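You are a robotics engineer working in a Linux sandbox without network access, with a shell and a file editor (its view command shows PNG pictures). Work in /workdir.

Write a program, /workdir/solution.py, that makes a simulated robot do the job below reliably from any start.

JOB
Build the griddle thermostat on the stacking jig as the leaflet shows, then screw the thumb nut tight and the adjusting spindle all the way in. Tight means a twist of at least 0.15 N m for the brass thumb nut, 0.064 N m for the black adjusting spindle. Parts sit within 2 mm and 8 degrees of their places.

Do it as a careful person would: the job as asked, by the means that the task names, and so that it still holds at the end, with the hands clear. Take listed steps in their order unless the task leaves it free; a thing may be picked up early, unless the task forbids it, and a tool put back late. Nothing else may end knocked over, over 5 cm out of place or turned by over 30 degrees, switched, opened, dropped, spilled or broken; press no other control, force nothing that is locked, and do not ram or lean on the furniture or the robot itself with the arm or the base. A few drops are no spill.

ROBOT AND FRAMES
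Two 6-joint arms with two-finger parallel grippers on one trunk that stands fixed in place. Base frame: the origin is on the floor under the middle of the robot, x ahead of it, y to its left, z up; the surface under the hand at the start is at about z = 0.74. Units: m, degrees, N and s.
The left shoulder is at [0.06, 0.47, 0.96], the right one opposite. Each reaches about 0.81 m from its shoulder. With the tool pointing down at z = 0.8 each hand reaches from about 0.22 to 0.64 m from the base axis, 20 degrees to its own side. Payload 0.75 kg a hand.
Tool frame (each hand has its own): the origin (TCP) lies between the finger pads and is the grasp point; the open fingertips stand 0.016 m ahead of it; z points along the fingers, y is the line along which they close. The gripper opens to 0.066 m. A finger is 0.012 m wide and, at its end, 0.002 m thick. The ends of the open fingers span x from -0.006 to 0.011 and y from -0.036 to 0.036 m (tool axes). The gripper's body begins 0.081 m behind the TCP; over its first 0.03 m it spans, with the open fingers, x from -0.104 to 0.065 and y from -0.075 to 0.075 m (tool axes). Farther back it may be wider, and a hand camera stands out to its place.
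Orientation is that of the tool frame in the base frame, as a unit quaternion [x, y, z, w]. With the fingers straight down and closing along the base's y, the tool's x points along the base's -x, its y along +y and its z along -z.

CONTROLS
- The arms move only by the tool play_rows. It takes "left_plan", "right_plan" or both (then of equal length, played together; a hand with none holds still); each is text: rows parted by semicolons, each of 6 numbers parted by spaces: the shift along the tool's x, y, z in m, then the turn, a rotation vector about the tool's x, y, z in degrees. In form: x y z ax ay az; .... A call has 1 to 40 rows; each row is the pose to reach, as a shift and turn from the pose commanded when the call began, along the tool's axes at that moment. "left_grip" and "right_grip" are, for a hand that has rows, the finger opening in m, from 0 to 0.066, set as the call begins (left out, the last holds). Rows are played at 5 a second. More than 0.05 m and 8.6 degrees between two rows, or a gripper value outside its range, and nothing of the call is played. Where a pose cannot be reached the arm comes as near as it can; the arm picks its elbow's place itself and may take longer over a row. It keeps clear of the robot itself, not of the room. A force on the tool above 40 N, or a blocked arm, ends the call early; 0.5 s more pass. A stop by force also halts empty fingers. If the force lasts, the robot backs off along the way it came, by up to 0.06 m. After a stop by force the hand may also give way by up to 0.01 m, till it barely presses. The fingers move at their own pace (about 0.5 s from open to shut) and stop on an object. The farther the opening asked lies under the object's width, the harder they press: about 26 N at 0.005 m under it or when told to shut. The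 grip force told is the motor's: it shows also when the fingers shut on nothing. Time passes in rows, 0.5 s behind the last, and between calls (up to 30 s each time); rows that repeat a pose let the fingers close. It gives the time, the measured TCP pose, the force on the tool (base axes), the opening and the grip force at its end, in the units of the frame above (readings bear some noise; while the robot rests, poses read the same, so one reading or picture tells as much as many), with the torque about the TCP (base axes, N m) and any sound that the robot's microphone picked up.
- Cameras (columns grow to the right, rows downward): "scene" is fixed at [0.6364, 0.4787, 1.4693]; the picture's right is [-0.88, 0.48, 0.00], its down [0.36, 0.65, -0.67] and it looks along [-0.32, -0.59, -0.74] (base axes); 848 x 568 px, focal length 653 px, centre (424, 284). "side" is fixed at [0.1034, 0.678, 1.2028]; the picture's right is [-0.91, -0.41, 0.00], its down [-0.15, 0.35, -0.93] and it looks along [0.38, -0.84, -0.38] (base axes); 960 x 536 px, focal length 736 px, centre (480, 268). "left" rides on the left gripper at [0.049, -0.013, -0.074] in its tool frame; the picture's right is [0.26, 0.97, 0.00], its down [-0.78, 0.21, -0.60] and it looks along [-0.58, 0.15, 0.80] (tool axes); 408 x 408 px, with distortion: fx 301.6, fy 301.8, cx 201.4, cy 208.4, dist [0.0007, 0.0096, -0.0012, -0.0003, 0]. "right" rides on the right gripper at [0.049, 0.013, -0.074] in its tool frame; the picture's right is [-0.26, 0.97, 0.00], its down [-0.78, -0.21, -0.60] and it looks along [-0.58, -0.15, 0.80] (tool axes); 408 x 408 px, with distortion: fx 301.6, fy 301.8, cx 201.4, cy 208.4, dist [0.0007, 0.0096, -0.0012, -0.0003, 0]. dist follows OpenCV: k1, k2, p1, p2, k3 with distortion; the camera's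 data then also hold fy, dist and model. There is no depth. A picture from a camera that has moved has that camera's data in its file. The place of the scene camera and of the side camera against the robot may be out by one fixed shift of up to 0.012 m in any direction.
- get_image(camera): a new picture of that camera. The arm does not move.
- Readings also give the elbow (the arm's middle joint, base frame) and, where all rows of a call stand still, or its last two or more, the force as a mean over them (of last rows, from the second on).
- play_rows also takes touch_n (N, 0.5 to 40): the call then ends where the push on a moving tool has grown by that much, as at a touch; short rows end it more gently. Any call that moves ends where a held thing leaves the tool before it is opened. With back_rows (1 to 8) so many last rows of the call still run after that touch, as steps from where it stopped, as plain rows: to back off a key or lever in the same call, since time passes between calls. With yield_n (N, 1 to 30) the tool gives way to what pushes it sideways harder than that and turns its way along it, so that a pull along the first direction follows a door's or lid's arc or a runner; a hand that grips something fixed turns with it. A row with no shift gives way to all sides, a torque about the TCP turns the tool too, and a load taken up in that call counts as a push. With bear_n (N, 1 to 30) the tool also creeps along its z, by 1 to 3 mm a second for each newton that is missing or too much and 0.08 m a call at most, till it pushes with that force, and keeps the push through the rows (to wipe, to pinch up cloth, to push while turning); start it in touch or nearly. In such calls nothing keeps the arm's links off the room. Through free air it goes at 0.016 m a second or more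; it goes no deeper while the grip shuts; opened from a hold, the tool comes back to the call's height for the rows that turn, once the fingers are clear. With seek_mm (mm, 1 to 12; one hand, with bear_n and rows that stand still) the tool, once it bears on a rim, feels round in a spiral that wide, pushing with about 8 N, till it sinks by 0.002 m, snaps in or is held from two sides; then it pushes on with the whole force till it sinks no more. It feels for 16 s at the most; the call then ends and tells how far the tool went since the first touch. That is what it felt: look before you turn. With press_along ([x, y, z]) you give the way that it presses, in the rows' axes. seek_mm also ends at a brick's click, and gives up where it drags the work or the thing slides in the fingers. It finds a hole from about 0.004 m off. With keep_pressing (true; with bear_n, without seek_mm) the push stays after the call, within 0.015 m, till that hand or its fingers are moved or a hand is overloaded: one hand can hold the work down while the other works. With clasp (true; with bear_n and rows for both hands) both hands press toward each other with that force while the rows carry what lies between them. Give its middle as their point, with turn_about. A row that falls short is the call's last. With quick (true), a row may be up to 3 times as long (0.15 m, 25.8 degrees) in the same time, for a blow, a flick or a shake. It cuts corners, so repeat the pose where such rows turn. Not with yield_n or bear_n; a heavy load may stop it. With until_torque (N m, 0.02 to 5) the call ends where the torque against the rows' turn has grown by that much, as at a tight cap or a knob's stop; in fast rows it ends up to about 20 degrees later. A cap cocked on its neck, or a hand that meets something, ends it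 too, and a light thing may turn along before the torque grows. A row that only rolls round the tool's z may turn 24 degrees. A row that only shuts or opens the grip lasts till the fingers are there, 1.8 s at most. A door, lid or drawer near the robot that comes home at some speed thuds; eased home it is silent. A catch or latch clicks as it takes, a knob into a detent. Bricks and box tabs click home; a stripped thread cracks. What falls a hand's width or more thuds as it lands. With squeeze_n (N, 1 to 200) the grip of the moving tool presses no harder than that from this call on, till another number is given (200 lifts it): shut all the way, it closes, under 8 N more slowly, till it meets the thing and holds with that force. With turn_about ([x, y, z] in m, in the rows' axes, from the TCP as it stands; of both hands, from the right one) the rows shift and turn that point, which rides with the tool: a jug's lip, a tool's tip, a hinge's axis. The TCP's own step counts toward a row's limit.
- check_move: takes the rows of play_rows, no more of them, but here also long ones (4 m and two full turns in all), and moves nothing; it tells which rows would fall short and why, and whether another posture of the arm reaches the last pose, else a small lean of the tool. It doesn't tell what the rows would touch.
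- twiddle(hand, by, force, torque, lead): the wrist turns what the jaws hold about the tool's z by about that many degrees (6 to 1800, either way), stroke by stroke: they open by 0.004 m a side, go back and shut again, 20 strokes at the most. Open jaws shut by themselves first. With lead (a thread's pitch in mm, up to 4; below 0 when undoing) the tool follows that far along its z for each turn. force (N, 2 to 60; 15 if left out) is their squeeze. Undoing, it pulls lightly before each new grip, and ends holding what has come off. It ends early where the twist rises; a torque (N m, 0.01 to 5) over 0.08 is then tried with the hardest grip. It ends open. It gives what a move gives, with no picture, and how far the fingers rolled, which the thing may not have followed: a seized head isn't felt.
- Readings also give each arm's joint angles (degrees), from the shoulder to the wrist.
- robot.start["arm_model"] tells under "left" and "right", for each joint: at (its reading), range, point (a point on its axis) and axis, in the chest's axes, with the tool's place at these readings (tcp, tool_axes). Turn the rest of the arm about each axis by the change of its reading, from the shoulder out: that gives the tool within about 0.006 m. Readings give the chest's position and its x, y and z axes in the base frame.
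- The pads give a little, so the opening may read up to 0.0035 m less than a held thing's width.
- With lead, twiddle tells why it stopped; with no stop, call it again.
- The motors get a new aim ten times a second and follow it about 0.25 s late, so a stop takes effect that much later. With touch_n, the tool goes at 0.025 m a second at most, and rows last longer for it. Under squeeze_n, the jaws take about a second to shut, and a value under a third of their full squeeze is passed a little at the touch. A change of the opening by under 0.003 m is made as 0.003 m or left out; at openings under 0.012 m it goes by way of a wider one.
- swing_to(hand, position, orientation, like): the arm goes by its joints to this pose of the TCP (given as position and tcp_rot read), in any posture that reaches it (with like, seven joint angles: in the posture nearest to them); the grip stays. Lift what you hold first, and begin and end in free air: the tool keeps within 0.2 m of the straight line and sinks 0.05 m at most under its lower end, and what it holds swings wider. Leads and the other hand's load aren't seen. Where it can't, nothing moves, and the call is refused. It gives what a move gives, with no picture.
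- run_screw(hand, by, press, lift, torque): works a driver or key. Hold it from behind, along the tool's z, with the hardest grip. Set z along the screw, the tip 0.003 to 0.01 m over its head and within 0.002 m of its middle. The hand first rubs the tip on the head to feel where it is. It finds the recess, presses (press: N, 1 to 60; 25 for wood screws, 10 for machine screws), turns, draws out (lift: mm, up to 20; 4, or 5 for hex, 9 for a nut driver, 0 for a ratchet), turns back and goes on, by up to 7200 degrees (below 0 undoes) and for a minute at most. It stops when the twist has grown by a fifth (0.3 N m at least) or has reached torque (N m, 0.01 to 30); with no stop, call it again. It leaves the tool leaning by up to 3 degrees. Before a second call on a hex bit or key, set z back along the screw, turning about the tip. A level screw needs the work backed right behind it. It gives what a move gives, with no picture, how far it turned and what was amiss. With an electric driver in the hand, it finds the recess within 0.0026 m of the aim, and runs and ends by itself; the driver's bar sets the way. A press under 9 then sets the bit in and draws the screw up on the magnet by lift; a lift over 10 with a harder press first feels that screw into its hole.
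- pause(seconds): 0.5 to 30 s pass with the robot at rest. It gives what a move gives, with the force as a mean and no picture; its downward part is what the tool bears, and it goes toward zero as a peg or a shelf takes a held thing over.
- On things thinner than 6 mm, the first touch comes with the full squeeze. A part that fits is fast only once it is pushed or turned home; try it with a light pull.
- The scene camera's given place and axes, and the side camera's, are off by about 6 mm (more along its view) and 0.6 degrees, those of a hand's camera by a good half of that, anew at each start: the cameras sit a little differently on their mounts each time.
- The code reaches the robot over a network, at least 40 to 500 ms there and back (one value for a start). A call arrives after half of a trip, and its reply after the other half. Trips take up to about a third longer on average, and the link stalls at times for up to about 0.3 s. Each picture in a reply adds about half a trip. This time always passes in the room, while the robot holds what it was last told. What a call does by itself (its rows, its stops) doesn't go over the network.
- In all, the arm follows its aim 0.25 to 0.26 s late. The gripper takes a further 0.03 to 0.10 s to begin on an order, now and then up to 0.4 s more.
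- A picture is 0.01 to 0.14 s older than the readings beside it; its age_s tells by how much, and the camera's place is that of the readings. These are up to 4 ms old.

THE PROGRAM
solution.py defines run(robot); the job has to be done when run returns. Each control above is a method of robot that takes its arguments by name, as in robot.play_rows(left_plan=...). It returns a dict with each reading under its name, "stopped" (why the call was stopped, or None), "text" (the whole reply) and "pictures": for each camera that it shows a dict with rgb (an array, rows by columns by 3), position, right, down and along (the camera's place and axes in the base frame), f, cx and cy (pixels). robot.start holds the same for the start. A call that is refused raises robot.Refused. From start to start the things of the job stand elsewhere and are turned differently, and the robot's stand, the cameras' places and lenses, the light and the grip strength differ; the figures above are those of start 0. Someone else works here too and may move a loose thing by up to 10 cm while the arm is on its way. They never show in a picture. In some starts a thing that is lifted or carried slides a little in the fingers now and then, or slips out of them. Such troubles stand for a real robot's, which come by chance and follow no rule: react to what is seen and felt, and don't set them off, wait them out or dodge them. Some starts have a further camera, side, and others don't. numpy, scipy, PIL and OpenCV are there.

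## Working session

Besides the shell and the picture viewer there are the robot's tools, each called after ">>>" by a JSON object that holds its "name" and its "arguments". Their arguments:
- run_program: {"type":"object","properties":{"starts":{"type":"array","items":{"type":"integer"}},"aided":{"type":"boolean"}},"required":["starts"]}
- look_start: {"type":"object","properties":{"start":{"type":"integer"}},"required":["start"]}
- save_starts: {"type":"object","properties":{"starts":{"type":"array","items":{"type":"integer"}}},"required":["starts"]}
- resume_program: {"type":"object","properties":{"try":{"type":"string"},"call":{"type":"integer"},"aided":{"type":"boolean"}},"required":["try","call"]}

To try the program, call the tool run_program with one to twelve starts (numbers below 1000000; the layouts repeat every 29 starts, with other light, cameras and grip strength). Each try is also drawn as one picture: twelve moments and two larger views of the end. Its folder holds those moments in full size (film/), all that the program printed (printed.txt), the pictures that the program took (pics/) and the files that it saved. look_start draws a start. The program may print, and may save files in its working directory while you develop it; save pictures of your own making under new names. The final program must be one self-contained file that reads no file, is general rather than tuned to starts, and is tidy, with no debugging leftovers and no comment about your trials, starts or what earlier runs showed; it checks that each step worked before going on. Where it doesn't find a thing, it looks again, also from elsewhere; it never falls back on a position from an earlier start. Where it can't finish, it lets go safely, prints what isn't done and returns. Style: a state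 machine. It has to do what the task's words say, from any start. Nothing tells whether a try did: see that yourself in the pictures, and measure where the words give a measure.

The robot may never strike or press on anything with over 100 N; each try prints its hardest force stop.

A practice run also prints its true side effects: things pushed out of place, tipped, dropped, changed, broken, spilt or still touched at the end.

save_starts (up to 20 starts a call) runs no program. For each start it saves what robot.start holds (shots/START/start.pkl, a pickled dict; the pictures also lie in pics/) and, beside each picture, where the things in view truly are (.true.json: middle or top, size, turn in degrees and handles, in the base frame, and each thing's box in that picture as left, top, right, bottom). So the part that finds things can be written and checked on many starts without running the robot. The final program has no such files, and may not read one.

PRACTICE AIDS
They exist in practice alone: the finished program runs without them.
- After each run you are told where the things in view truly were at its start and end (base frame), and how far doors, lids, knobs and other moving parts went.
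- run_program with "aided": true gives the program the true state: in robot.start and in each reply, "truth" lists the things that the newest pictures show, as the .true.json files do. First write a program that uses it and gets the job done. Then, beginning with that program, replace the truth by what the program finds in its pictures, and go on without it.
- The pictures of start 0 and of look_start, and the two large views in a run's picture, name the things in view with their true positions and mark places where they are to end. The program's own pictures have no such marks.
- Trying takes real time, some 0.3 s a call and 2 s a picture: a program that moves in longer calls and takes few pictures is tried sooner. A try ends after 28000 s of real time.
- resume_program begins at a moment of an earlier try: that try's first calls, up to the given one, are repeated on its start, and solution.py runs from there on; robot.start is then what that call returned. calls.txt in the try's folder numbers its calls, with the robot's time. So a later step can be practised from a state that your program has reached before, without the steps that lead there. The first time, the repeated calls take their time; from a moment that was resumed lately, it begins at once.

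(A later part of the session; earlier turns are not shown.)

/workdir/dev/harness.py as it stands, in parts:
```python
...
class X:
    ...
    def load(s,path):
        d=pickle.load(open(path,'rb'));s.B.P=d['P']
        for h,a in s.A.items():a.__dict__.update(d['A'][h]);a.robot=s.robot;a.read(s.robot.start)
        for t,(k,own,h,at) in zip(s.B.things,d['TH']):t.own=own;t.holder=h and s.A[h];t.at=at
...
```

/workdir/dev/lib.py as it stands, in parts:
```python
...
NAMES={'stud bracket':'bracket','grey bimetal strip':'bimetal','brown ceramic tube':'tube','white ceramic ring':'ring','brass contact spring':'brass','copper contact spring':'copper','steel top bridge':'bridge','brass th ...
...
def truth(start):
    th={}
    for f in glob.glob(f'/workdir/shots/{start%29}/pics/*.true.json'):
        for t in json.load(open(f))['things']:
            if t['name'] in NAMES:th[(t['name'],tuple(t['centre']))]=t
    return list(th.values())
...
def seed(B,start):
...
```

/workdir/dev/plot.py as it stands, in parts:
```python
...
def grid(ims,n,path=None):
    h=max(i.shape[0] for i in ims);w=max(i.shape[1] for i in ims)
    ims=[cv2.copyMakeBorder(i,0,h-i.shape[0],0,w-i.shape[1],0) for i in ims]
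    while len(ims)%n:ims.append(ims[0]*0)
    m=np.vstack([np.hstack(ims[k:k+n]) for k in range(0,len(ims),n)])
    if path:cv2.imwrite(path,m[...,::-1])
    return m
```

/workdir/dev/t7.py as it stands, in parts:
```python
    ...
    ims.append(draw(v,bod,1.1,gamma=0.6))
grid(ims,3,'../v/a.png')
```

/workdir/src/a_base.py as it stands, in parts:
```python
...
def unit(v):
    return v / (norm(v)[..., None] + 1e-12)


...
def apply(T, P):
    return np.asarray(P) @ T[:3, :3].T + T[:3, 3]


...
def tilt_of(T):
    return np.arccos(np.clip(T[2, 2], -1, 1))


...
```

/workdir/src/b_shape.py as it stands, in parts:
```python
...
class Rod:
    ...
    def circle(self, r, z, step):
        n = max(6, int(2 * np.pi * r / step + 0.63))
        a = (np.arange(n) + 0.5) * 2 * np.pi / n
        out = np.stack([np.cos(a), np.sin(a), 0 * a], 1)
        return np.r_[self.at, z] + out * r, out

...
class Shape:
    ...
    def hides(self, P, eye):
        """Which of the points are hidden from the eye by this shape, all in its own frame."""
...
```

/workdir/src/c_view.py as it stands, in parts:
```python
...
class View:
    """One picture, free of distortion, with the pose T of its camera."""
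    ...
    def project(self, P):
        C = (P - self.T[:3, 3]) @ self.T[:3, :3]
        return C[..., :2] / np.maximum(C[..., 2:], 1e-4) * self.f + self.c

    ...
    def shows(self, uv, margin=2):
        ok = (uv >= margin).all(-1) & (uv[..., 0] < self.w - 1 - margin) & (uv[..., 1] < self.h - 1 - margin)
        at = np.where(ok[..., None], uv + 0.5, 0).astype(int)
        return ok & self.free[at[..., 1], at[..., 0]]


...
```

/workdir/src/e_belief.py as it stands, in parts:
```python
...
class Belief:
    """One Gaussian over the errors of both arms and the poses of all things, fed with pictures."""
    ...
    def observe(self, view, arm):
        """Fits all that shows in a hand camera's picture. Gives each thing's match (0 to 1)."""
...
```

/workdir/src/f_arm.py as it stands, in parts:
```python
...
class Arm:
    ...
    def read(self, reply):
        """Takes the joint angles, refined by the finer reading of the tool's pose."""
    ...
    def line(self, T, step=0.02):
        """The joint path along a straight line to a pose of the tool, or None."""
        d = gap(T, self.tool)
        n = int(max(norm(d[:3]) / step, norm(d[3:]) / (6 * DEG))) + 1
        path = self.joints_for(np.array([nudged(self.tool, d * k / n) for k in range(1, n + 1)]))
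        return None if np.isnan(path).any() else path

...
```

>>> {"name": "run_program", "arguments": {"starts": [0,1,2,7,8,10,14,15,19,21,23,26], "aided": true}}

```text
start 0: the program ran to its end; ended at 79 s after 37 calls; force stops 0; side effects: none; picture: runs/023_start0/film.png
truly, at the start (base frame, m): stud bracket middle [0.36, -0.109, 0.762], turned -14.0 degrees; grey bimetal strip middle [0.43, 0.177, 0.762], turned -90.0 degrees; brown ceramic tube middle [0.395, -0.013, 0.753], turned -175.0 degrees; white ceramic ring middle [0.549, -0.11, 0.744], turned 30.0 degrees; brass contact spring middle [0.472, 0.184, 0.762], turned -90.0 degrees; white ceramic ring middle [0.366, -0.159, 0.744], turned 169.0 degrees; copper contact spring middle [0.319, 0.043, 0.746], turned 100.0 degrees; white ceramic ring middle [0.384, -0.309, 0.744], turned -8.0 degrees; steel top bridge middle [0.456, -0.235, 0.763], turned -88.0 degrees; brass thumb nut middle [0.587, -0.242, 0.746], turned -34.0 degrees; black adjusting spindle middle [0.528, 0.043, 0.749], turned 97.0 degrees; leaflet middle [0.712, 0.025, 0.873], turned -89.0 degrees
truly, at the end (base frame, m): stud bracket middle [0.36, -0.109, 0.762], turned -14.0 degrees; grey bimetal strip middle [0.43, 0.177, 0.762], turned -90.0 degrees; brown ceramic tube middle [0.395, -0.013, 0.753], turned -175.0 degrees; white ceramic ring middle [0.549, -0.11, 0.744], turned 30.0 degrees; brass contact spring middle [0.472, 0.184, 0.762], turned -90.0 degrees; white ceramic ring middle [0.366, -0.159, 0.744], turned 169.0 degrees; copper contact spring middle [0.319, 0.043, 0.746], turned 100.0 degrees; white ceramic ring middle [0.384, -0.309, 0.744], turned -8.0 degrees; steel top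 bridge middle [0.456, -0.235, 0.763], turned -88.0 degrees; brass thumb nut middle [0.587, -0.242, 0.746], turned -34.0 degrees; black adjusting spindle middle [0.528, 0.043, 0.749], turned 97.0 degrees

start 1: the program ran to its end; ended at 78 s after 37 calls; force stops 0; side effects: none; picture: runs/023_start1/film.png
truly, at the start (base frame, m): stud bracket middle [0.507, -0.122, 0.762], turned -155.0 degrees; grey bimetal strip middle [0.43, 0.177, 0.762], turned -90.0 degrees; brown ceramic tube middle [0.427, 0.052, 0.753], turned 12.0 degrees; white ceramic ring middle [0.475, 0.071, 0.744], turned 49.0 degrees; brass contact spring middle [0.472, 0.184, 0.762], turned -90.0 degrees; white ceramic ring middle [0.364, -0.276, 0.744], turned 97.0 degrees; copper contact spring middle [0.31, 0.068, 0.746], turned 100.0 degrees; white ceramic ring middle [0.586, -0.06, 0.744], turned -68.0 degrees; steel top bridge middle [0.475, -0.23, 0.763], turned -69.0 degrees; brass thumb nut middle [0.217, -0.056, 0.746], turned -111.0 degrees; black adjusting spindle middle [0.349, -0.04, 0.749], turned -93.0 degrees
truly, at the end (base frame, m): stud bracket middle [0.507, -0.122, 0.762], turned -155.0 degrees; grey bimetal strip middle [0.43, 0.177, 0.762], turned -90.0 degrees; brown ceramic tube middle [0.427, 0.052, 0.753], turned 12.0 degrees; white ceramic ring middle [0.475, 0.071, 0.744], turned 49.0 degrees; brass contact spring middle [0.472, 0.184, 0.762], turned -90.0 degrees; white ceramic ring middle [0.364, -0.276, 0.744], turned 97.0 degrees; copper contact spring middle [0.31, 0.068, 0.746], turned 100.0 degrees; white ceramic ring middle [0.586, -0.06, 0.744], turned -68.0 degrees; steel top bridge middle [0.475, -0.23, 0.763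], turned -69.0 degrees; brass thumb nut middle [0.217, -0.056, 0.746], turned -111.0 degrees; black adjusting spindle middle [0.349, -0.04, 0.749], turned -93.0 degrees

start 2: the program ran to its end; ended at 85 s after 37 calls; force stops 0; side effects: none; picture: runs/023_start2/film.png
truly, at the start (base frame, m): stud bracket middle [0.294, -0.009, 0.762], turned -78.0 degrees; grey bimetal strip middle [0.48, 0.177, 0.762], turned -90.0 degrees; brown ceramic tube middle [0.337, -0.104, 0.753], turned -9.0 degrees; white ceramic ring middle [0.432, -0.106, 0.744], turned 156.0 degrees; brass contact spring middle [0.522, 0.184, 0.762], turned -90.0 degrees; white ceramic ring middle [0.574, -0.345, 0.744], turned -7.0 degrees; copper contact spring middle [0.407, 0.078, 0.746], turned 101.0 degrees; white ceramic ring middle [0.631, -0.171, 0.744], turned -107.0 degrees; steel top bridge middle [0.526, -0.233, 0.763], turned -86.0 degrees; brass thumb nut middle [0.475, -0.059, 0.746], turned -174.0 degrees; black adjusting spindle middle [0.394, -0.2, 0.749], turned -9.0 degrees; leaflet middle [0.736, 0.082, 0.873], turned -97.0 degrees
truly, at the end (base frame, m): stud bracket middle [0.294, -0.009, 0.762], turned -78.0 degrees; grey bimetal strip middle [0.48, 0.177, 0.762], turned -90.0 degrees; brown ceramic tube middle [0.337, -0.104, 0.753], turned -9.0 degrees; white ceramic ring middle [0.432, -0.106, 0.744], turned 156.0 degrees; brass contact spring middle [0.522, 0.184, 0.762], turned -90.0 degrees; white ceramic ring middle [0.574, -0.345, 0.744], turned -7.0 degrees; copper contact spring middle [0.407, 0.078, 0.746], turned 101.0 degrees; white ceramic ring middle [0.631, -0.171, 0.744], turned -107.0 degrees; steel top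 bridge middle [0.526, -0.233, 0.763], turned -86.0 degrees; brass thumb nut middle [0.475, -0.059, 0.746], turned -174.0 degrees; black adjusting spindle middle [0.394, -0.2, 0.749], turned -9.0 degrees

start 7: the program ran to its end; ended at 79 s after 37 calls; force stops 0; side effects: none; picture: runs/023_start7/film.png
truly, at the start (base frame, m): stud bracket middle [0.231, -0.336, 0.762], turned -93.0 degrees; grey bimetal strip middle [0.43, 0.127, 0.762], turned -90.0 degrees; brown ceramic tube middle [0.287, -0.412, 0.753], turned -126.0 degrees; white ceramic ring middle [0.546, -0.017, 0.744], turned 100.0 degrees; brass contact spring middle [0.472, 0.134, 0.762], turned -90.0 degrees; white ceramic ring middle [0.55, -0.144, 0.744], turned -165.0 degrees; copper contact spring middle [0.308, -0.067, 0.746], turned 6.0 degrees; white ceramic ring middle [0.449, -0.445, 0.744], turned 102.0 degrees; steel top bridge middle [0.492, -0.285, 0.758], turned -78.0 degrees; brass thumb nut middle [0.353, -0.317, 0.746], turned -15.0 degrees; black adjusting spindle middle [0.459, -0.084, 0.756], turned -130.0 degrees; leaflet middle [0.697, -0.063, 0.873], turned -89.0 degrees
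truly, at the end (base frame, m): stud bracket middle [0.231, -0.336, 0.762], turned -93.0 degrees; grey bimetal strip middle [0.43, 0.127, 0.762], turned -90.0 degrees; brown ceramic tube middle [0.287, -0.412, 0.753], turned -126.0 degrees; white ceramic ring middle [0.546, -0.017, 0.744], turned 100.0 degrees; brass contact spring middle [0.472, 0.134, 0.762], turned -90.0 degrees; white ceramic ring middle [0.55, -0.144, 0.744], turned -165.0 degrees; copper contact spring middle [0.308, -0.067, 0.746], turned 6.0 degrees; white ceramic ring middle [0.449, -0.445, 0.744], turned 102.0 degrees; steel top bridge middle [0.492, -0.285, 0.758], turned -78.0 degrees; brass thumb nut middle [0.353, -0.317, 0.746], turned -15.0 degrees; black adjusting spindle middle [0.459, -0.084, 0.756], turned -130.0 degrees

start 8: the program ran to its end; ended at 82 s after 37 calls; force stops 0; side effects: none; picture: runs/023_start8/film.png
truly, at the start (base frame, m): stud bracket middle [0.347, -0.066, 0.762], turned -30.0 degrees; grey bimetal strip middle [0.43, 0.177, 0.762], turned -90.0 degrees; brown ceramic tube middle [0.436, 0.023, 0.746], turned -129.0 degrees; white ceramic ring middle [0.613, -0.359, 0.744], turned -144.0 degrees; brass contact spring middle [0.472, 0.184, 0.762], turned -90.0 degrees; white ceramic ring middle [0.548, -0.111, 0.744], turned 23.0 degrees; copper contact spring middle [0.334, 0.099, 0.746], turned -83.0 degrees; white ceramic ring middle [0.547, 0.067, 0.744], turned -105.0 degrees; steel top bridge middle [0.476, -0.227, 0.763], turned -100.0 degrees; brass thumb nut middle [0.279, -0.327, 0.746], turned 148.0 degrees; black adjusting spindle middle [0.488, 0.096, 0.752], turned -75.0 degrees; leaflet middle [0.695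, 0.007, 0.873], turned -93.0 degrees
truly, at the end (base frame, m): stud bracket middle [0.347, -0.066, 0.762], turned -30.0 degrees; grey bimetal strip middle [0.43, 0.177, 0.762], turned -90.0 degrees; brown ceramic tube middle [0.436, 0.023, 0.746], turned -129.0 degrees; white ceramic ring middle [0.613, -0.359, 0.744], turned -144.0 degrees; brass contact spring middle [0.472, 0.184, 0.762], turned -90.0 degrees; white ceramic ring middle [0.548, -0.111, 0.744], turned 23.0 degrees; copper contact spring middle [0.334, 0.099, 0.746], turned -83.0 degrees; white ceramic ring middle [0.547, 0.067, 0.744], turned -105.0 degrees; steel top bridge middle [0.476, -0.227, 0.763], turned -100.0 degrees; brass thumb nut middle [0.279, -0.327, 0.746], turned 148.0 degrees; black adjusting spindle middle [0.488, 0.096, 0.752], turned -75.0 degrees

start 10: the program ran to its end; ended at 90 s after 37 calls; force stops 0; side effects: none; picture: runs/023_start10/film.png
truly, at the start (base frame, m): stud bracket middle [0.591, 0.043, 0.762], turned -127.0 degrees; grey bimetal strip middle [0.43, 0.127, 0.762], turned -90.0 degrees; brown ceramic tube middle [0.336, -0.057, 0.753], turned -95.0 degrees; white ceramic ring middle [0.392, -0.013, 0.744], turned 58.0 degrees; brass contact spring middle [0.472, 0.134, 0.762], turned -90.0 degrees; white ceramic ring middle [0.263, -0.148, 0.744], turned -51.0 degrees; copper contact spring middle [0.514, 0.129, 0.761], turned -90.0 degrees; white ceramic ring middle [0.28, -0.286, 0.744], turned -9.0 degrees; steel top bridge middle [0.505, -0.267, 0.752], turned -72.0 degrees; brass thumb nut middle [0.54, -0.162, 0.746], turned -7.0 degrees; black adjusting spindle middle [0.432, -0.39, 0.749], turned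 125.0 degrees; leaflet middle [0.761, -0.079, 0.873], turned -94.0 degrees
truly, at the end (base frame, m): stud bracket middle [0.591, 0.043, 0.762], turned -127.0 degrees; grey bimetal strip middle [0.43, 0.127, 0.762], turned -90.0 degrees; brown ceramic tube middle [0.336, -0.057, 0.753], turned -95.0 degrees; white ceramic ring middle [0.392, -0.013, 0.744], turned 58.0 degrees; brass contact spring middle [0.472, 0.134, 0.762], turned -90.0 degrees; white ceramic ring middle [0.263, -0.148, 0.744], turned -51.0 degrees; copper contact spring middle [0.514, 0.129, 0.761], turned -90.0 degrees; white ceramic ring middle [0.28, -0.286, 0.744], turned -9.0 degrees; steel top bridge middle [0.505, -0.267, 0.752], turned -72.0 degrees; brass thumb nut middle [0.54, -0.162, 0.746], turned -7.0 degrees; black adjusting spindle middle [0.432, -0.39, 0.749], turned 125.0 degrees

start 14: the program ran to its end; ended at 92 s after 37 calls; force stops 0; side effects: none; picture: runs/023_start14/film.png
truly, at the start (base frame, m): stud bracket middle [0.383, -0.03, 0.762], turned -110.0 degrees; grey bimetal strip middle [0.43, 0.177, 0.762], turned -90.0 degrees; brown ceramic tube middle [0.424, -0.12, 0.753], turned -138.0 degrees; white ceramic ring middle [0.308, -0.063, 0.744], turned -31.0 degrees; brass contact spring middle [0.472, 0.184, 0.762], turned -90.0 degrees; white ceramic ring middle [0.319, -0.277, 0.744], turned 173.0 degrees; copper contact spring middle [0.515, -0.072, 0.758], turned -20.0 degrees; white ceramic ring middle [0.593, -0.188, 0.744], turned 43.0 degrees; steel top bridge middle [0.489, -0.219, 0.758], turned -89.0 degrees; brass thumb nut middle [0.319, -0.197, 0.746], turned -15.0 degrees; black adjusting spindle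 middle [0.508, -0.37, 0.749], turned 124.0 degrees; leaflet middle [0.732, -0.028, 0.873], turned -87.0 degrees
truly, at the end (base frame, m): stud bracket middle [0.383, -0.03, 0.762], turned -110.0 degrees; grey bimetal strip middle [0.43, 0.177, 0.762], turned -90.0 degrees; brown ceramic tube middle [0.424, -0.12, 0.753], turned -138.0 degrees; white ceramic ring middle [0.308, -0.063, 0.744], turned -31.0 degrees; brass contact spring middle [0.472, 0.184, 0.762], turned -90.0 degrees; white ceramic ring middle [0.319, -0.277, 0.744], turned 173.0 degrees; copper contact spring middle [0.515, -0.072, 0.758], turned -20.0 degrees; white ceramic ring middle [0.593, -0.188, 0.744], turned 43.0 degrees; steel top bridge middle [0.489, -0.219, 0.758], turned -89.0 degrees; brass thumb nut middle [0.319, -0.197, 0.746], turned -15.0 degrees; black adjusting spindle middle [0.508, -0.37, 0.749], turned 124.0 degrees

start 15: the program ran to its end; ended at 87 s after 37 calls; force stops 0; side effects: none; picture: runs/023_start15/film.png
truly, at the start (base frame, m): stud bracket middle [0.242, -0.081, 0.762], turned -51.0 degrees; grey bimetal strip middle [0.43, 0.127, 0.762], turned -90.0 degrees; brown ceramic tube middle [0.332, -0.244, 0.753], turned 46.0 degrees; white ceramic ring middle [0.411, -0.193, 0.744], turned 28.0 degrees; brass contact spring middle [0.472, 0.134, 0.762], turned -90.0 degrees; white ceramic ring middle [0.559, -0.136, 0.744], turned -45.0 degrees; copper contact spring middle [0.546, 0.118, 0.751], turned 63.0 degrees; white ceramic ring middle [0.386, -0.047, 0.744], turned 25.0 degrees; steel top bridge middle [0.491, -0.292, 0.754], turned -90.0 degrees; brass thumb nut middle [0.444, 0.022, 0.746], turned -94.0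 degrees; black adjusting spindle middle [0.413, -0.397, 0.749], turned 158.0 degrees; leaflet middle [0.719, -0.086, 0.873], turned -84.0 degrees
truly, at the end (base frame, m): stud bracket middle [0.242, -0.081, 0.762], turned -51.0 degrees; grey bimetal strip middle [0.43, 0.127, 0.762], turned -90.0 degrees; brown ceramic tube middle [0.332, -0.244, 0.753], turned 46.0 degrees; white ceramic ring middle [0.411, -0.193, 0.744], turned 28.0 degrees; brass contact spring middle [0.472, 0.134, 0.762], turned -90.0 degrees; white ceramic ring middle [0.559, -0.136, 0.744], turned -45.0 degrees; copper contact spring middle [0.546, 0.118, 0.751], turned 63.0 degrees; white ceramic ring middle [0.386, -0.047, 0.744], turned 25.0 degrees; steel top bridge middle [0.491, -0.292, 0.754], turned -90.0 degrees; brass thumb nut middle [0.444, 0.022, 0.746], turned -94.0 degrees; black adjusting spindle middle [0.413, -0.397, 0.749], turned 158.0 degrees

start 19: the program ran to its end; ended at 75 s after 37 calls; force stops 0; side effects: none; picture: runs/023_start19/film.png
truly, at the start (base frame, m): stud bracket middle [0.3, 0.034, 0.762], turned 140.0 degrees; grey bimetal strip middle [0.43, 0.177, 0.762], turned -90.0 degrees; brown ceramic tube middle [0.503, 0.174, 0.761], turned 136.0 degrees; white ceramic ring middle [0.387, -0.344, 0.744], turned 67.0 degrees; brass contact spring middle [0.472, 0.184, 0.762], turned -90.0 degrees; white ceramic ring middle [0.35, -0.253, 0.744], turned -76.0 degrees; copper contact spring middle [0.415, 0.043, 0.746], turned -101.0 degrees; white ceramic ring middle [0.547, -0.113, 0.744], turned 158.0 degrees; steel top bridge middle [0.494, -0.235, 0.754], turned -92.0 degrees; brass thumb nut middle [0.258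, -0.104, 0.746], turned -60.0 degrees; black adjusting spindle middle [0.366, -0.165, 0.749], turned -32.0 degrees; leaflet middle [0.685, -0.116, 0.873], turned -88.0 degrees
truly, at the end (base frame, m): stud bracket middle [0.3, 0.034, 0.762], turned 140.0 degrees; grey bimetal strip middle [0.43, 0.177, 0.762], turned -90.0 degrees; brown ceramic tube middle [0.503, 0.174, 0.761], turned 136.0 degrees; white ceramic ring middle [0.387, -0.344, 0.744], turned 67.0 degrees; brass contact spring middle [0.472, 0.184, 0.762], turned -90.0 degrees; white ceramic ring middle [0.35, -0.253, 0.744], turned -76.0 degrees; copper contact spring middle [0.415, 0.043, 0.746], turned -101.0 degrees; white ceramic ring middle [0.547, -0.113, 0.744], turned 158.0 degrees; steel top bridge middle [0.494, -0.235, 0.754], turned -92.0 degrees; brass thumb nut middle [0.258, -0.104, 0.746], turned -60.0 degrees; black adjusting spindle middle [0.366, -0.165, 0.749], turned -32.0 degrees

start 21: the program ran to its end; ended at 80 s after 37 calls; force stops 0; side effects: none; picture: runs/023_start21/film.png
truly, at the start (base frame, m): stud bracket middle [0.406, -0.076, 0.762], turned 62.0 degrees; grey bimetal strip middle [0.43, 0.177, 0.762], turned -90.0 degrees; brown ceramic tube middle [0.332, -0.088, 0.753], turned 175.0 degrees; white ceramic ring middle [0.573, 0.008, 0.744], turned -58.0 degrees; brass contact spring middle [0.472, 0.184, 0.762], turned -90.0 degrees; white ceramic ring middle [0.445, -0.335, 0.744], turned -177.0 degrees; copper contact spring middle [0.323, 0.052, 0.746], turned 67.0 degrees; white ceramic ring middle [0.324, -0.204, 0.744], turned -168.0 degrees; steel top bridge middle [0.498, -0.242, 0.752], turned -100.0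 degrees; brass thumb nut middle [0.396, -0.238, 0.746], turned -167.0 degrees; black adjusting spindle middle [0.524, 0.066, 0.749], turned 50.0 degrees
truly, at the end (base frame, m): stud bracket middle [0.406, -0.076, 0.762], turned 62.0 degrees; grey bimetal strip middle [0.43, 0.177, 0.762], turned -90.0 degrees; brown ceramic tube middle [0.332, -0.088, 0.753], turned 175.0 degrees; white ceramic ring middle [0.573, 0.008, 0.744], turned -58.0 degrees; brass contact spring middle [0.472, 0.184, 0.762], turned -90.0 degrees; white ceramic ring middle [0.445, -0.335, 0.744], turned -177.0 degrees; copper contact spring middle [0.323, 0.052, 0.746], turned 67.0 degrees; white ceramic ring middle [0.324, -0.204, 0.744], turned -168.0 degrees; steel top bridge middle [0.498, -0.242, 0.752], turned -100.0 degrees; brass thumb nut middle [0.396, -0.238, 0.746], turned -167.0 degrees; black adjusting spindle middle [0.524, 0.066, 0.749], turned 50.0 degrees

start 23: the program ran to its end; ended at 78 s after 37 calls; force stops 0; side effects: none; picture: runs/023_start23/film.png
truly, at the start (base frame, m): stud bracket middle [0.374, 0.201, 0.762], turned -154.0 degrees; grey bimetal strip middle [0.53, 0.177, 0.762], turned -90.0 degrees; brown ceramic tube middle [0.619, 0.091, 0.746], turned -8.0 degrees; white ceramic ring middle [0.461, 0.106, 0.744], turned -113.0 degrees; brass contact spring middle [0.572, 0.184, 0.762], turned -90.0 degrees; white ceramic ring middle [0.667, -0.116, 0.744], turned 163.0 degrees; copper contact spring middle [0.398, 0.064, 0.748], turned -8.0 degrees; white ceramic ring middle [0.389, 0.084, 0.744], turned 99.0 degrees; steel top bridge middle [0.568, -0.217, 0.763], turned -82.0 degrees; brass thumb nut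 middle [0.619, -0.368, 0.746], turned -164.0 degrees; black adjusting spindle middle [0.433, -0.209, 0.749], turned 115.0 degrees
truly, at the end (base frame, m): stud bracket middle [0.374, 0.201, 0.762], turned -154.0 degrees; grey bimetal strip middle [0.53, 0.177, 0.762], turned -90.0 degrees; brown ceramic tube middle [0.619, 0.091, 0.746], turned -8.0 degrees; white ceramic ring middle [0.461, 0.106, 0.744], turned -113.0 degrees; brass contact spring middle [0.572, 0.184, 0.762], turned -90.0 degrees; white ceramic ring middle [0.667, -0.116, 0.744], turned 163.0 degrees; copper contact spring middle [0.398, 0.064, 0.748], turned -8.0 degrees; white ceramic ring middle [0.389, 0.084, 0.744], turned 99.0 degrees; steel top bridge middle [0.568, -0.217, 0.763], turned -82.0 degrees; brass thumb nut middle [0.619, -0.368, 0.746], turned -164.0 degrees; black adjusting spindle middle [0.433, -0.209, 0.749], turned 115.0 degrees

start 26: the program ran to its end; ended at 82 s after 37 calls; force stops 0; side effects: none; picture: runs/023_start26/film.png
truly, at the start (base frame, m): stud bracket middle [0.471, 0.103, 0.762], turned -80.0 degrees; grey bimetal strip middle [0.43, -0.023, 0.762], turned -90.0 degrees; brown ceramic tube middle [0.618, -0.225, 0.753], turned 74.0 degrees; white ceramic ring middle [0.385, -0.202, 0.744], turned 153.0 degrees; brass contact spring middle [0.472, -0.016, 0.762], turned -90.0 degrees; white ceramic ring middle [0.245, -0.366, 0.744], turned 28.0 degrees; copper contact spring middle [0.318, -0.115, 0.746], turned 42.0 degrees; white ceramic ring middle [0.382, -0.386, 0.744], turned 136.0 degrees; steel top bridge middle [0.46, -0.417, 0.762], turned -84.0 degrees; brass thumb nut middle [0.336, -0.257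, 0.746], turned -130.0 degrees; black adjusting spindle middle [0.58, -0.19, 0.749], turned -96.0 degrees
truly, at the end (base frame, m): stud bracket middle [0.471, 0.103, 0.762], turned -80.0 degrees; grey bimetal strip middle [0.43, -0.023, 0.762], turned -90.0 degrees; brown ceramic tube middle [0.618, -0.225, 0.753], turned 74.0 degrees; white ceramic ring middle [0.385, -0.202, 0.744], turned 153.0 degrees; brass contact spring middle [0.472, -0.016, 0.762], turned -90.0 degrees; white ceramic ring middle [0.245, -0.366, 0.744], turned 28.0 degrees; copper contact spring middle [0.318, -0.115, 0.746], turned 42.0 degrees; white ceramic ring middle [0.382, -0.386, 0.744], turned 136.0 degrees; steel top bridge middle [0.46, -0.417, 0.762], turned -84.0 degrees; brass thumb nut middle [0.336, -0.257, 0.746], turned -130.0 degrees; black adjusting spindle middle [0.58, -0.19, 0.749], turned -96.0 degrees
```

```bash
cd /workdir; cat runs/023*/printed.txt | head; ls runs | tail -13
```

```text
022_start0
023_start0
023_start1
023_start10
023_start14
023_start15
023_start19
023_start2
023_start21
023_start23
023_start26
023_start7
023_start8
```

```bash
cd /workdir
cat > dev/t12.py <<'E'
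from lib import *
k=int(sys.argv[1])
fixed,log=pickle.load(open(glob.glob('/workdir/runs/*_start%d/survey.pkl'%k)[-1],'rb'))
ims=[o['pictures'][h]['rgb'] for h,r,o in log]+[cv2.resize(list(o['pictures'].values())[0]['rgb'],(408,272),interpolation=cv2.INTER_AREA) for o in fixed]
grid(ims,4,'/workdir/v/a.png')
E
cd dev && python3 t12.py 7
```

```text
(no output)
```

View /workdir/v/a.png

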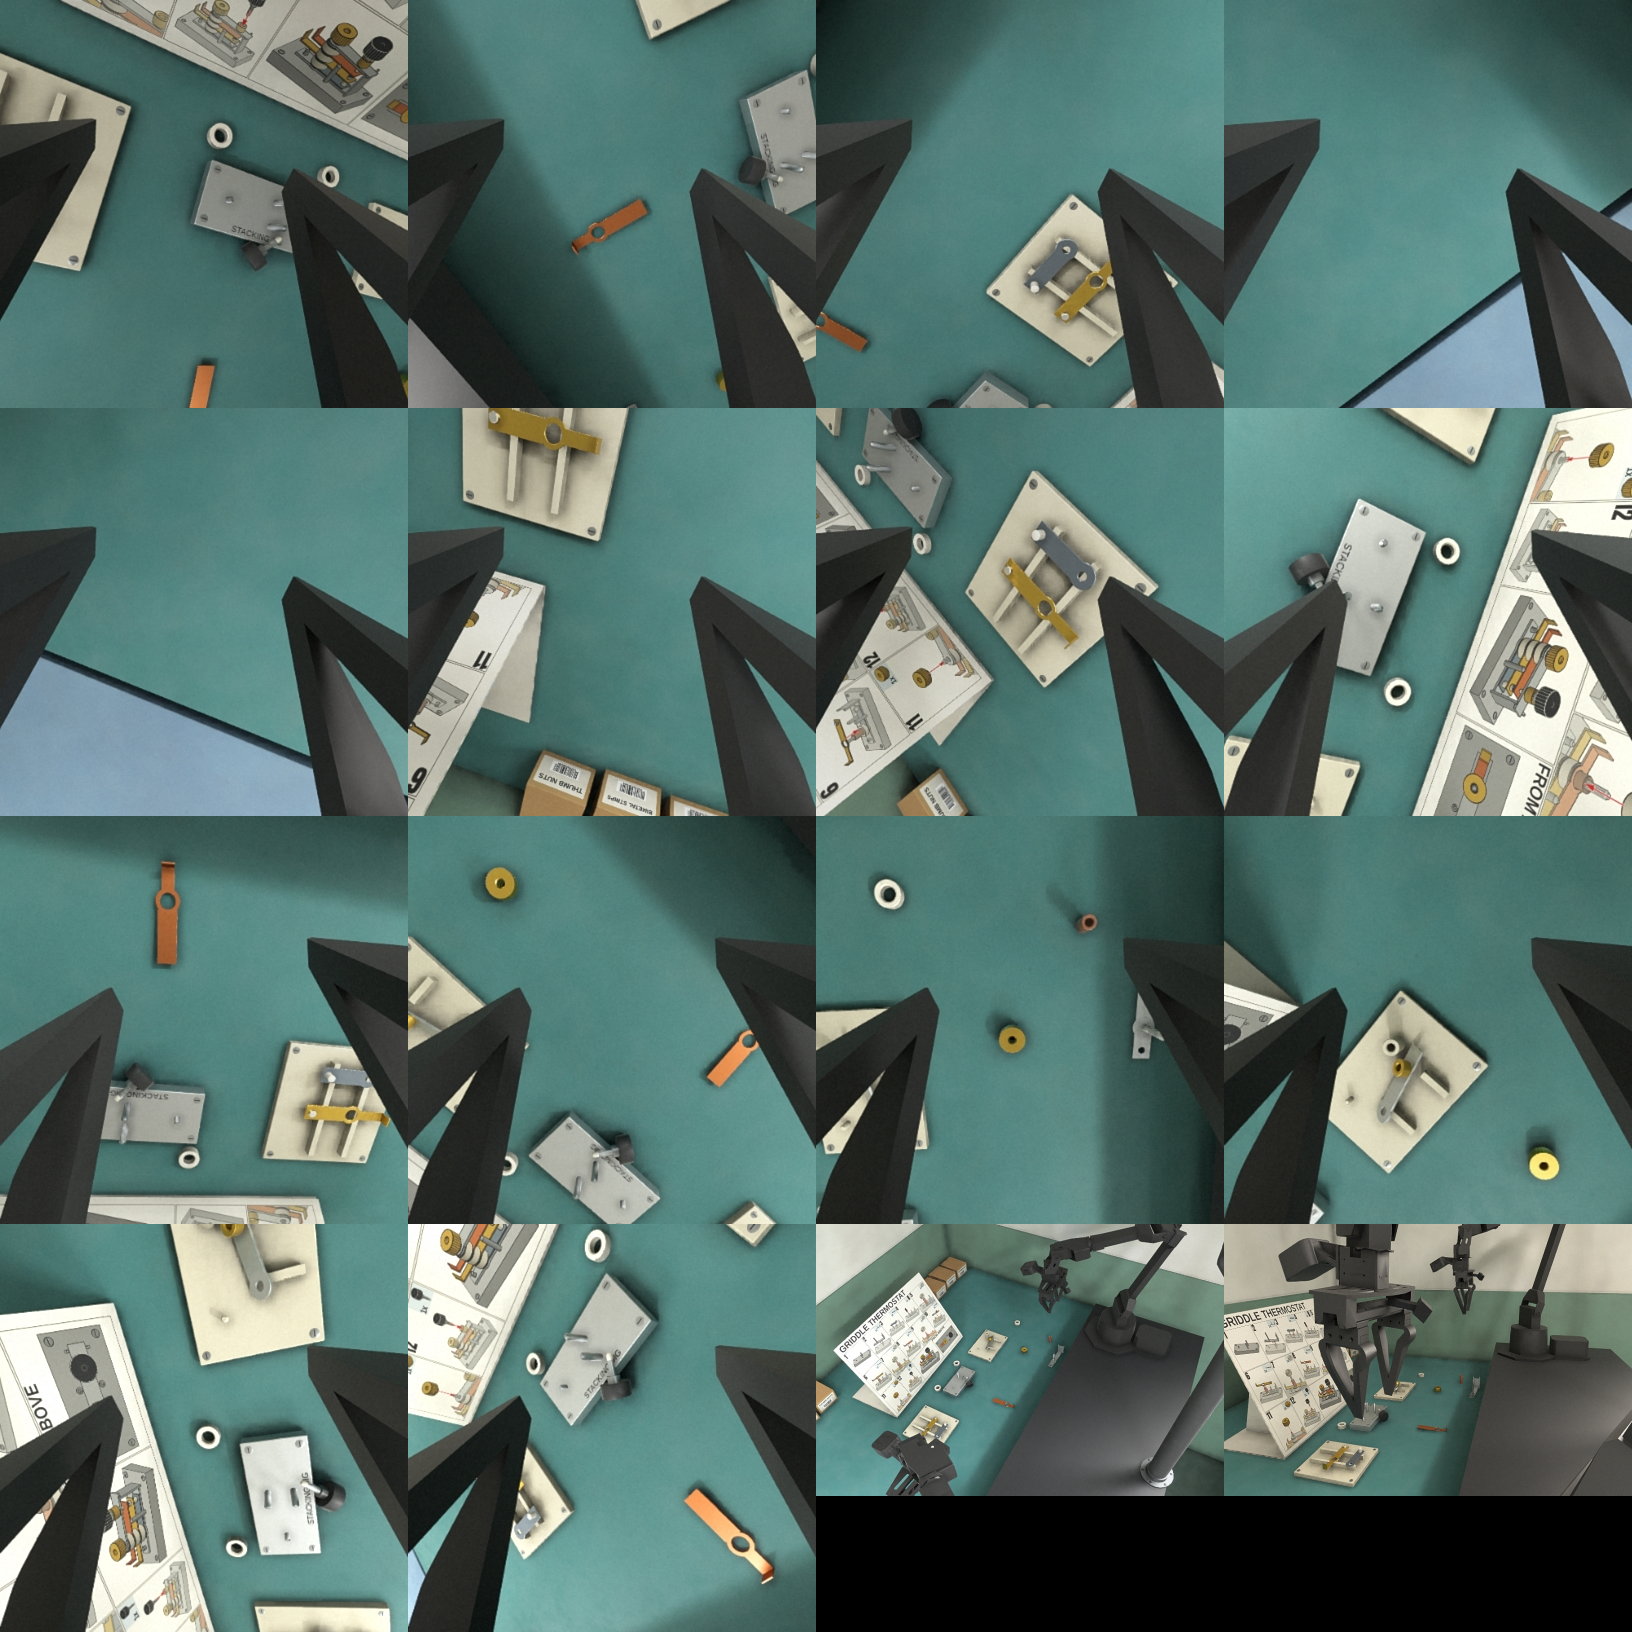

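```bash
cd /workdir && cat > dev/sv.py <<'E'
from lib import *
STARTS=[0,1,2,7,8,10,14,15,19,21,23,26]
def load(k):return pickle.load(open(sorted(glob.glob('/workdir/runs/*_start%d/survey.pkl'%k))[-1],'rb'))
class Fake:
    def __init__(s,o):s.start=o
def calibrated(k):
    fixed,log=load(k);A={h:Arm(Fake(log[0][1]),h) for h in('left','right')};B=Belief(list(A.values()));TH=seed(B,k);P0=B.P.copy();out=[]
    for rnd in range(2):
        B.P=P0.copy()
        for h,r,o in log:
            a=A[h];a.read(r);v=View(o['pictures'][h]);m=B.observe(v,a);a.lost=False
            if rnd:out.append((v,[b[:3] for b in B.bodies()],m))
    return A,B,TH,out
E
cat > dev/t13.py <<'E'
from sv import *
D=[]
for k in STARTS:
    A,B,TH,out=calibrated(k)
    print(k,[(n,t.kind,int(tilt_of(t.T)/DEG)) for n in TH for t in TH[n] if tilt_of(t.T)>0.07 and n!='spindle'],[(NAMES[t['name']],t['tilt']) for t in truth(k) if t['tilt']])
    for v,bodies,m in out:
        im=cv2.GaussianBlur(v.rgb.astype(np.float32),(0,0),.7);L=np.log(im+6);ch=np.dstack([L[...,0]-L[...,1],L[...,2]-L[...,1],np.log(im.mean(2)+6)])
        tb=(ch[...,0]<-.25)&(ch[...,1]>-.35)&(ch[...,1]<.2)&(ch[...,2]>3.8);ref=np.median(ch[tb],0)
        D.append((k,'table',7,ch[tb][::400],ref))
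        for sh,T,th in bodies:
            if th is None or m.get(th,0)<.5:continue
            e=apply(inv(T),v.T[:3,3]);ok=np.sum(unit(e-sh.skin)*sh.skin_normal,1)>.5;i=np.flatnonzero(ok);i=i[v.shows(v.project(apply(T,sh.skin[i])))]
            i=i[~sh.hides(sh.skin[i]+.3*MM*sh.skin_normal[i],e)]
            for s2,T2,_ in bodies:
                if T2 is not T:i=i[~s2.hides(apply(inv(T2)@T,sh.skin[i]),apply(inv(T2),v.T[:3,3]))]
            uv=(v.project(apply(T,sh.skin[i]))+.5).astype(int)
            for s in set(sh.skin_stuff[i]):
                u=uv[sh.skin_stuff[i]==s];u=u[np.random.permutation(len(u))[:60]];D.append((k,th.kind,s,ch[u[:,1],u[:,0]],ref))
pickle.dump(D,open('col.pkl','wb'))
E
cd dev && time python3 t13.py; cat > t14.py <<'E'
from lib import *
D=pickle.load(open('col.pkl','rb'))
print({k:np.round(np.mean([d[4] for d in D if d[0]==k and d[1]=='table'],0),2).tolist() for k in sorted({d[0] for d in D})})
keys=sorted({(d[2],d[1]) for d in D});ims=[]
for key in keys:
    X=np.concatenate([d[3]-d[4] for d in D if (d[2],d[1])==key])
    if len(X)<100:continue
    im=np.full((330,400,3),255,np.uint8)
    for g in np.arange(-.5,2,.5):cv2.line(im,(int(110+g*150),0),(int(110+g*150),330),(220,220,220))
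    for g in np.arange(-1.5,1,.5):cv2.line(im,(0,int(70-g*150)),(400,int(70-g*150)),(220,220,220))
    for x,y,b in X:
        t=np.clip((b+1)/2,0,1);cv2.circle(im,(int(110+x*150),int(70-y*150)),1,(int(255*t),int(160*(1-abs(2*t-1))),int(255*(1-t))),-1)
    cv2.putText(im,'%s %d'%key[::-1],(5,320),0,.6,(0,0,0));ims.append(im);print(key,len(X),np.percentile(X,[10,50,90],0).T.ravel())
grid(ims,4,'../v/a.png')
E
python3 t14.py
```

```text
0 [('copper', 'copper', 4)] [('copper', 3), ('spindle', 67)]
1 [('copper', 'copper', 4)] [('copper', 3), ('spindle', 67)]
2 [('copper', 'copper', 4)] [('copper', 3), ('spindle', 67)]
7 [('bridge', 'bridge', 4)] [('copper', 3), ('bridge', 42), ('spindle', 102)]
8 [('tube', 'tube', 14)] [('tube', 90), ('copper', 3), ('spindle', 90)]
10 [('bridge', 'bridge', 9)] [('bridge', 169), ('spindle', 67)]
14 [('bridge', 'bridge', 8)] [('bridge', 34), ('spindle', 67)]
15 [('copper', 'copper', 7)] [('copper', 10), ('spindle', 67)]
19 [] [('copper', 3), ('spindle', 67)]
21 [] [('copper', 3), ('bridge', 169), ('spindle', 67)]
23 [('tube', 'tube', 4), ('copper', 'copper', 26)] [('tube', 90), ('copper', 28), ('spindle', 67)]
26 [('bridge', 'bridge', 9)] [('copper', 3), ('bridge', 13), ('spindle', 67)]
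{0: [-0.4000000059604645, -0.05000000074505806, 4.739999771118164], 1: [-0.4300000071525574, 0.029999999329447746, 4.630000114440918], 2: [-0.47999998927116394, 0.009999999776482582, 4.670000076293945], 7: [-0.4300000071525574, -0.03999999910593033, 4.75], 8: [-0.3799999952316284, -0.03999999910593033, 4.670000076293945], 10: [-0.4000000059604645, -0.009999999776482582, 4.639999866485596], 14: [-0.46000000834465027, -0.019999999552965164, 4.630000114440918], 15: [-0.4000000059604645, -0.029999999329447746, 4.730000019073486], 19: [-0.4399999976158142, 0.029999999329447746, 4.510000228881836], 21: [-0.44999998807907104, 0.019999999552965164, 4.760000228881836], 23: [-0.4099999964237213, -0.019999999552965164, 4.71999979019165], 26: [-0.4399999976158142, -0.009999999776482582, 4.699999809265137]}
(np.int64(0), 'bimetal') 3142 [ 0.34  0.36  0.4   0.01  0.06  0.09 -0.19 -0.01  0.25]
(np.int64(0), 'bracket') 4351 [ 0.25  0.39  0.41 -0.02  0.    0.02 -0.18  0.25  0.57]
(np.int64(0), 'brass') 811 [ 0.43  0.45  0.56 -0.43 -0.08 -0.04  0.12  0.45  0.65]
(np.int64(0), 'bridge') 1638 [ 0.39  0.41  0.45 -0.1  -0.02  0.01  0.07  0.31  0.65]
(np.int64(0), 'jig') 6439 [ 0.33  0.41  0.43 -0.02 -0.01  0.01  0.    0.36  0.56]
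(np.int64(0), 'spindle') 1167 [ 0.31  0.39  0.42 -0.02  0.01  0.03 -0.36  0.08  0.62]
(np.int64(1), 'brass') 3221 [ 0.56  0.62  0.65 -0.86 -0.74 -0.48 -0.12  0.05  0.26]
(np.int64(1), 'bridge') 738 [ 0.42  0.6   0.63 -0.83 -0.7  -0.   -0.18  0.08  0.5 ]
(np.int64(1), 'nut') 2728 [ 0.36  0.61  0.64 -0.87 -0.79 -0.54 -0.55  0.03  0.41]
(np.int64(2), 'copper') 3954 [ 0.74  0.89  0.98 -0.54 -0.44 -0.3  -0.24 -0.04  0.33]
(np.int64(3), 'bimetal') 815 [ 0.4   0.44  0.46 -0.06 -0.04  0.    0.25  0.68  0.8 ]
(np.int64(3), 'ring') 9586 [ 0.38  0.43  0.45 -0.06 -0.04 -0.02  0.14  0.67  0.81]
(np.int64(3), 'spindle') 275 [ 0.36  0.42  0.44 -0.06 -0.03 -0.02  0.19  0.54  0.76]
(np.int64(4), 'tube') 1637 [ 0.55  0.7   0.8  -0.23 -0.18 -0.11 -0.68 -0.16  0.13]
(np.int64(5), 'spindle') 2747 [ 0.27  0.39  0.43 -0.02  0.01  0.04 -1.1  -0.61 -0.21]
(np.int64(6), 'rack') 5708 [ 0.42  0.46  0.48 -0.12 -0.1  -0.08 -0.09  0.54  0.66]
(np.int64(6), 'tray') 3828 [ 0.44  0.45  0.47 -0.11 -0.1  -0.08  0.35  0.6   0.71]
(7, 'table') 43111 [-0.03 -0.    0.04 -0.01 -0.    0.01 -0.33 -0.    0.12]
real	0m41.578s
user	1m19.002s
sys	0m0.284s
```

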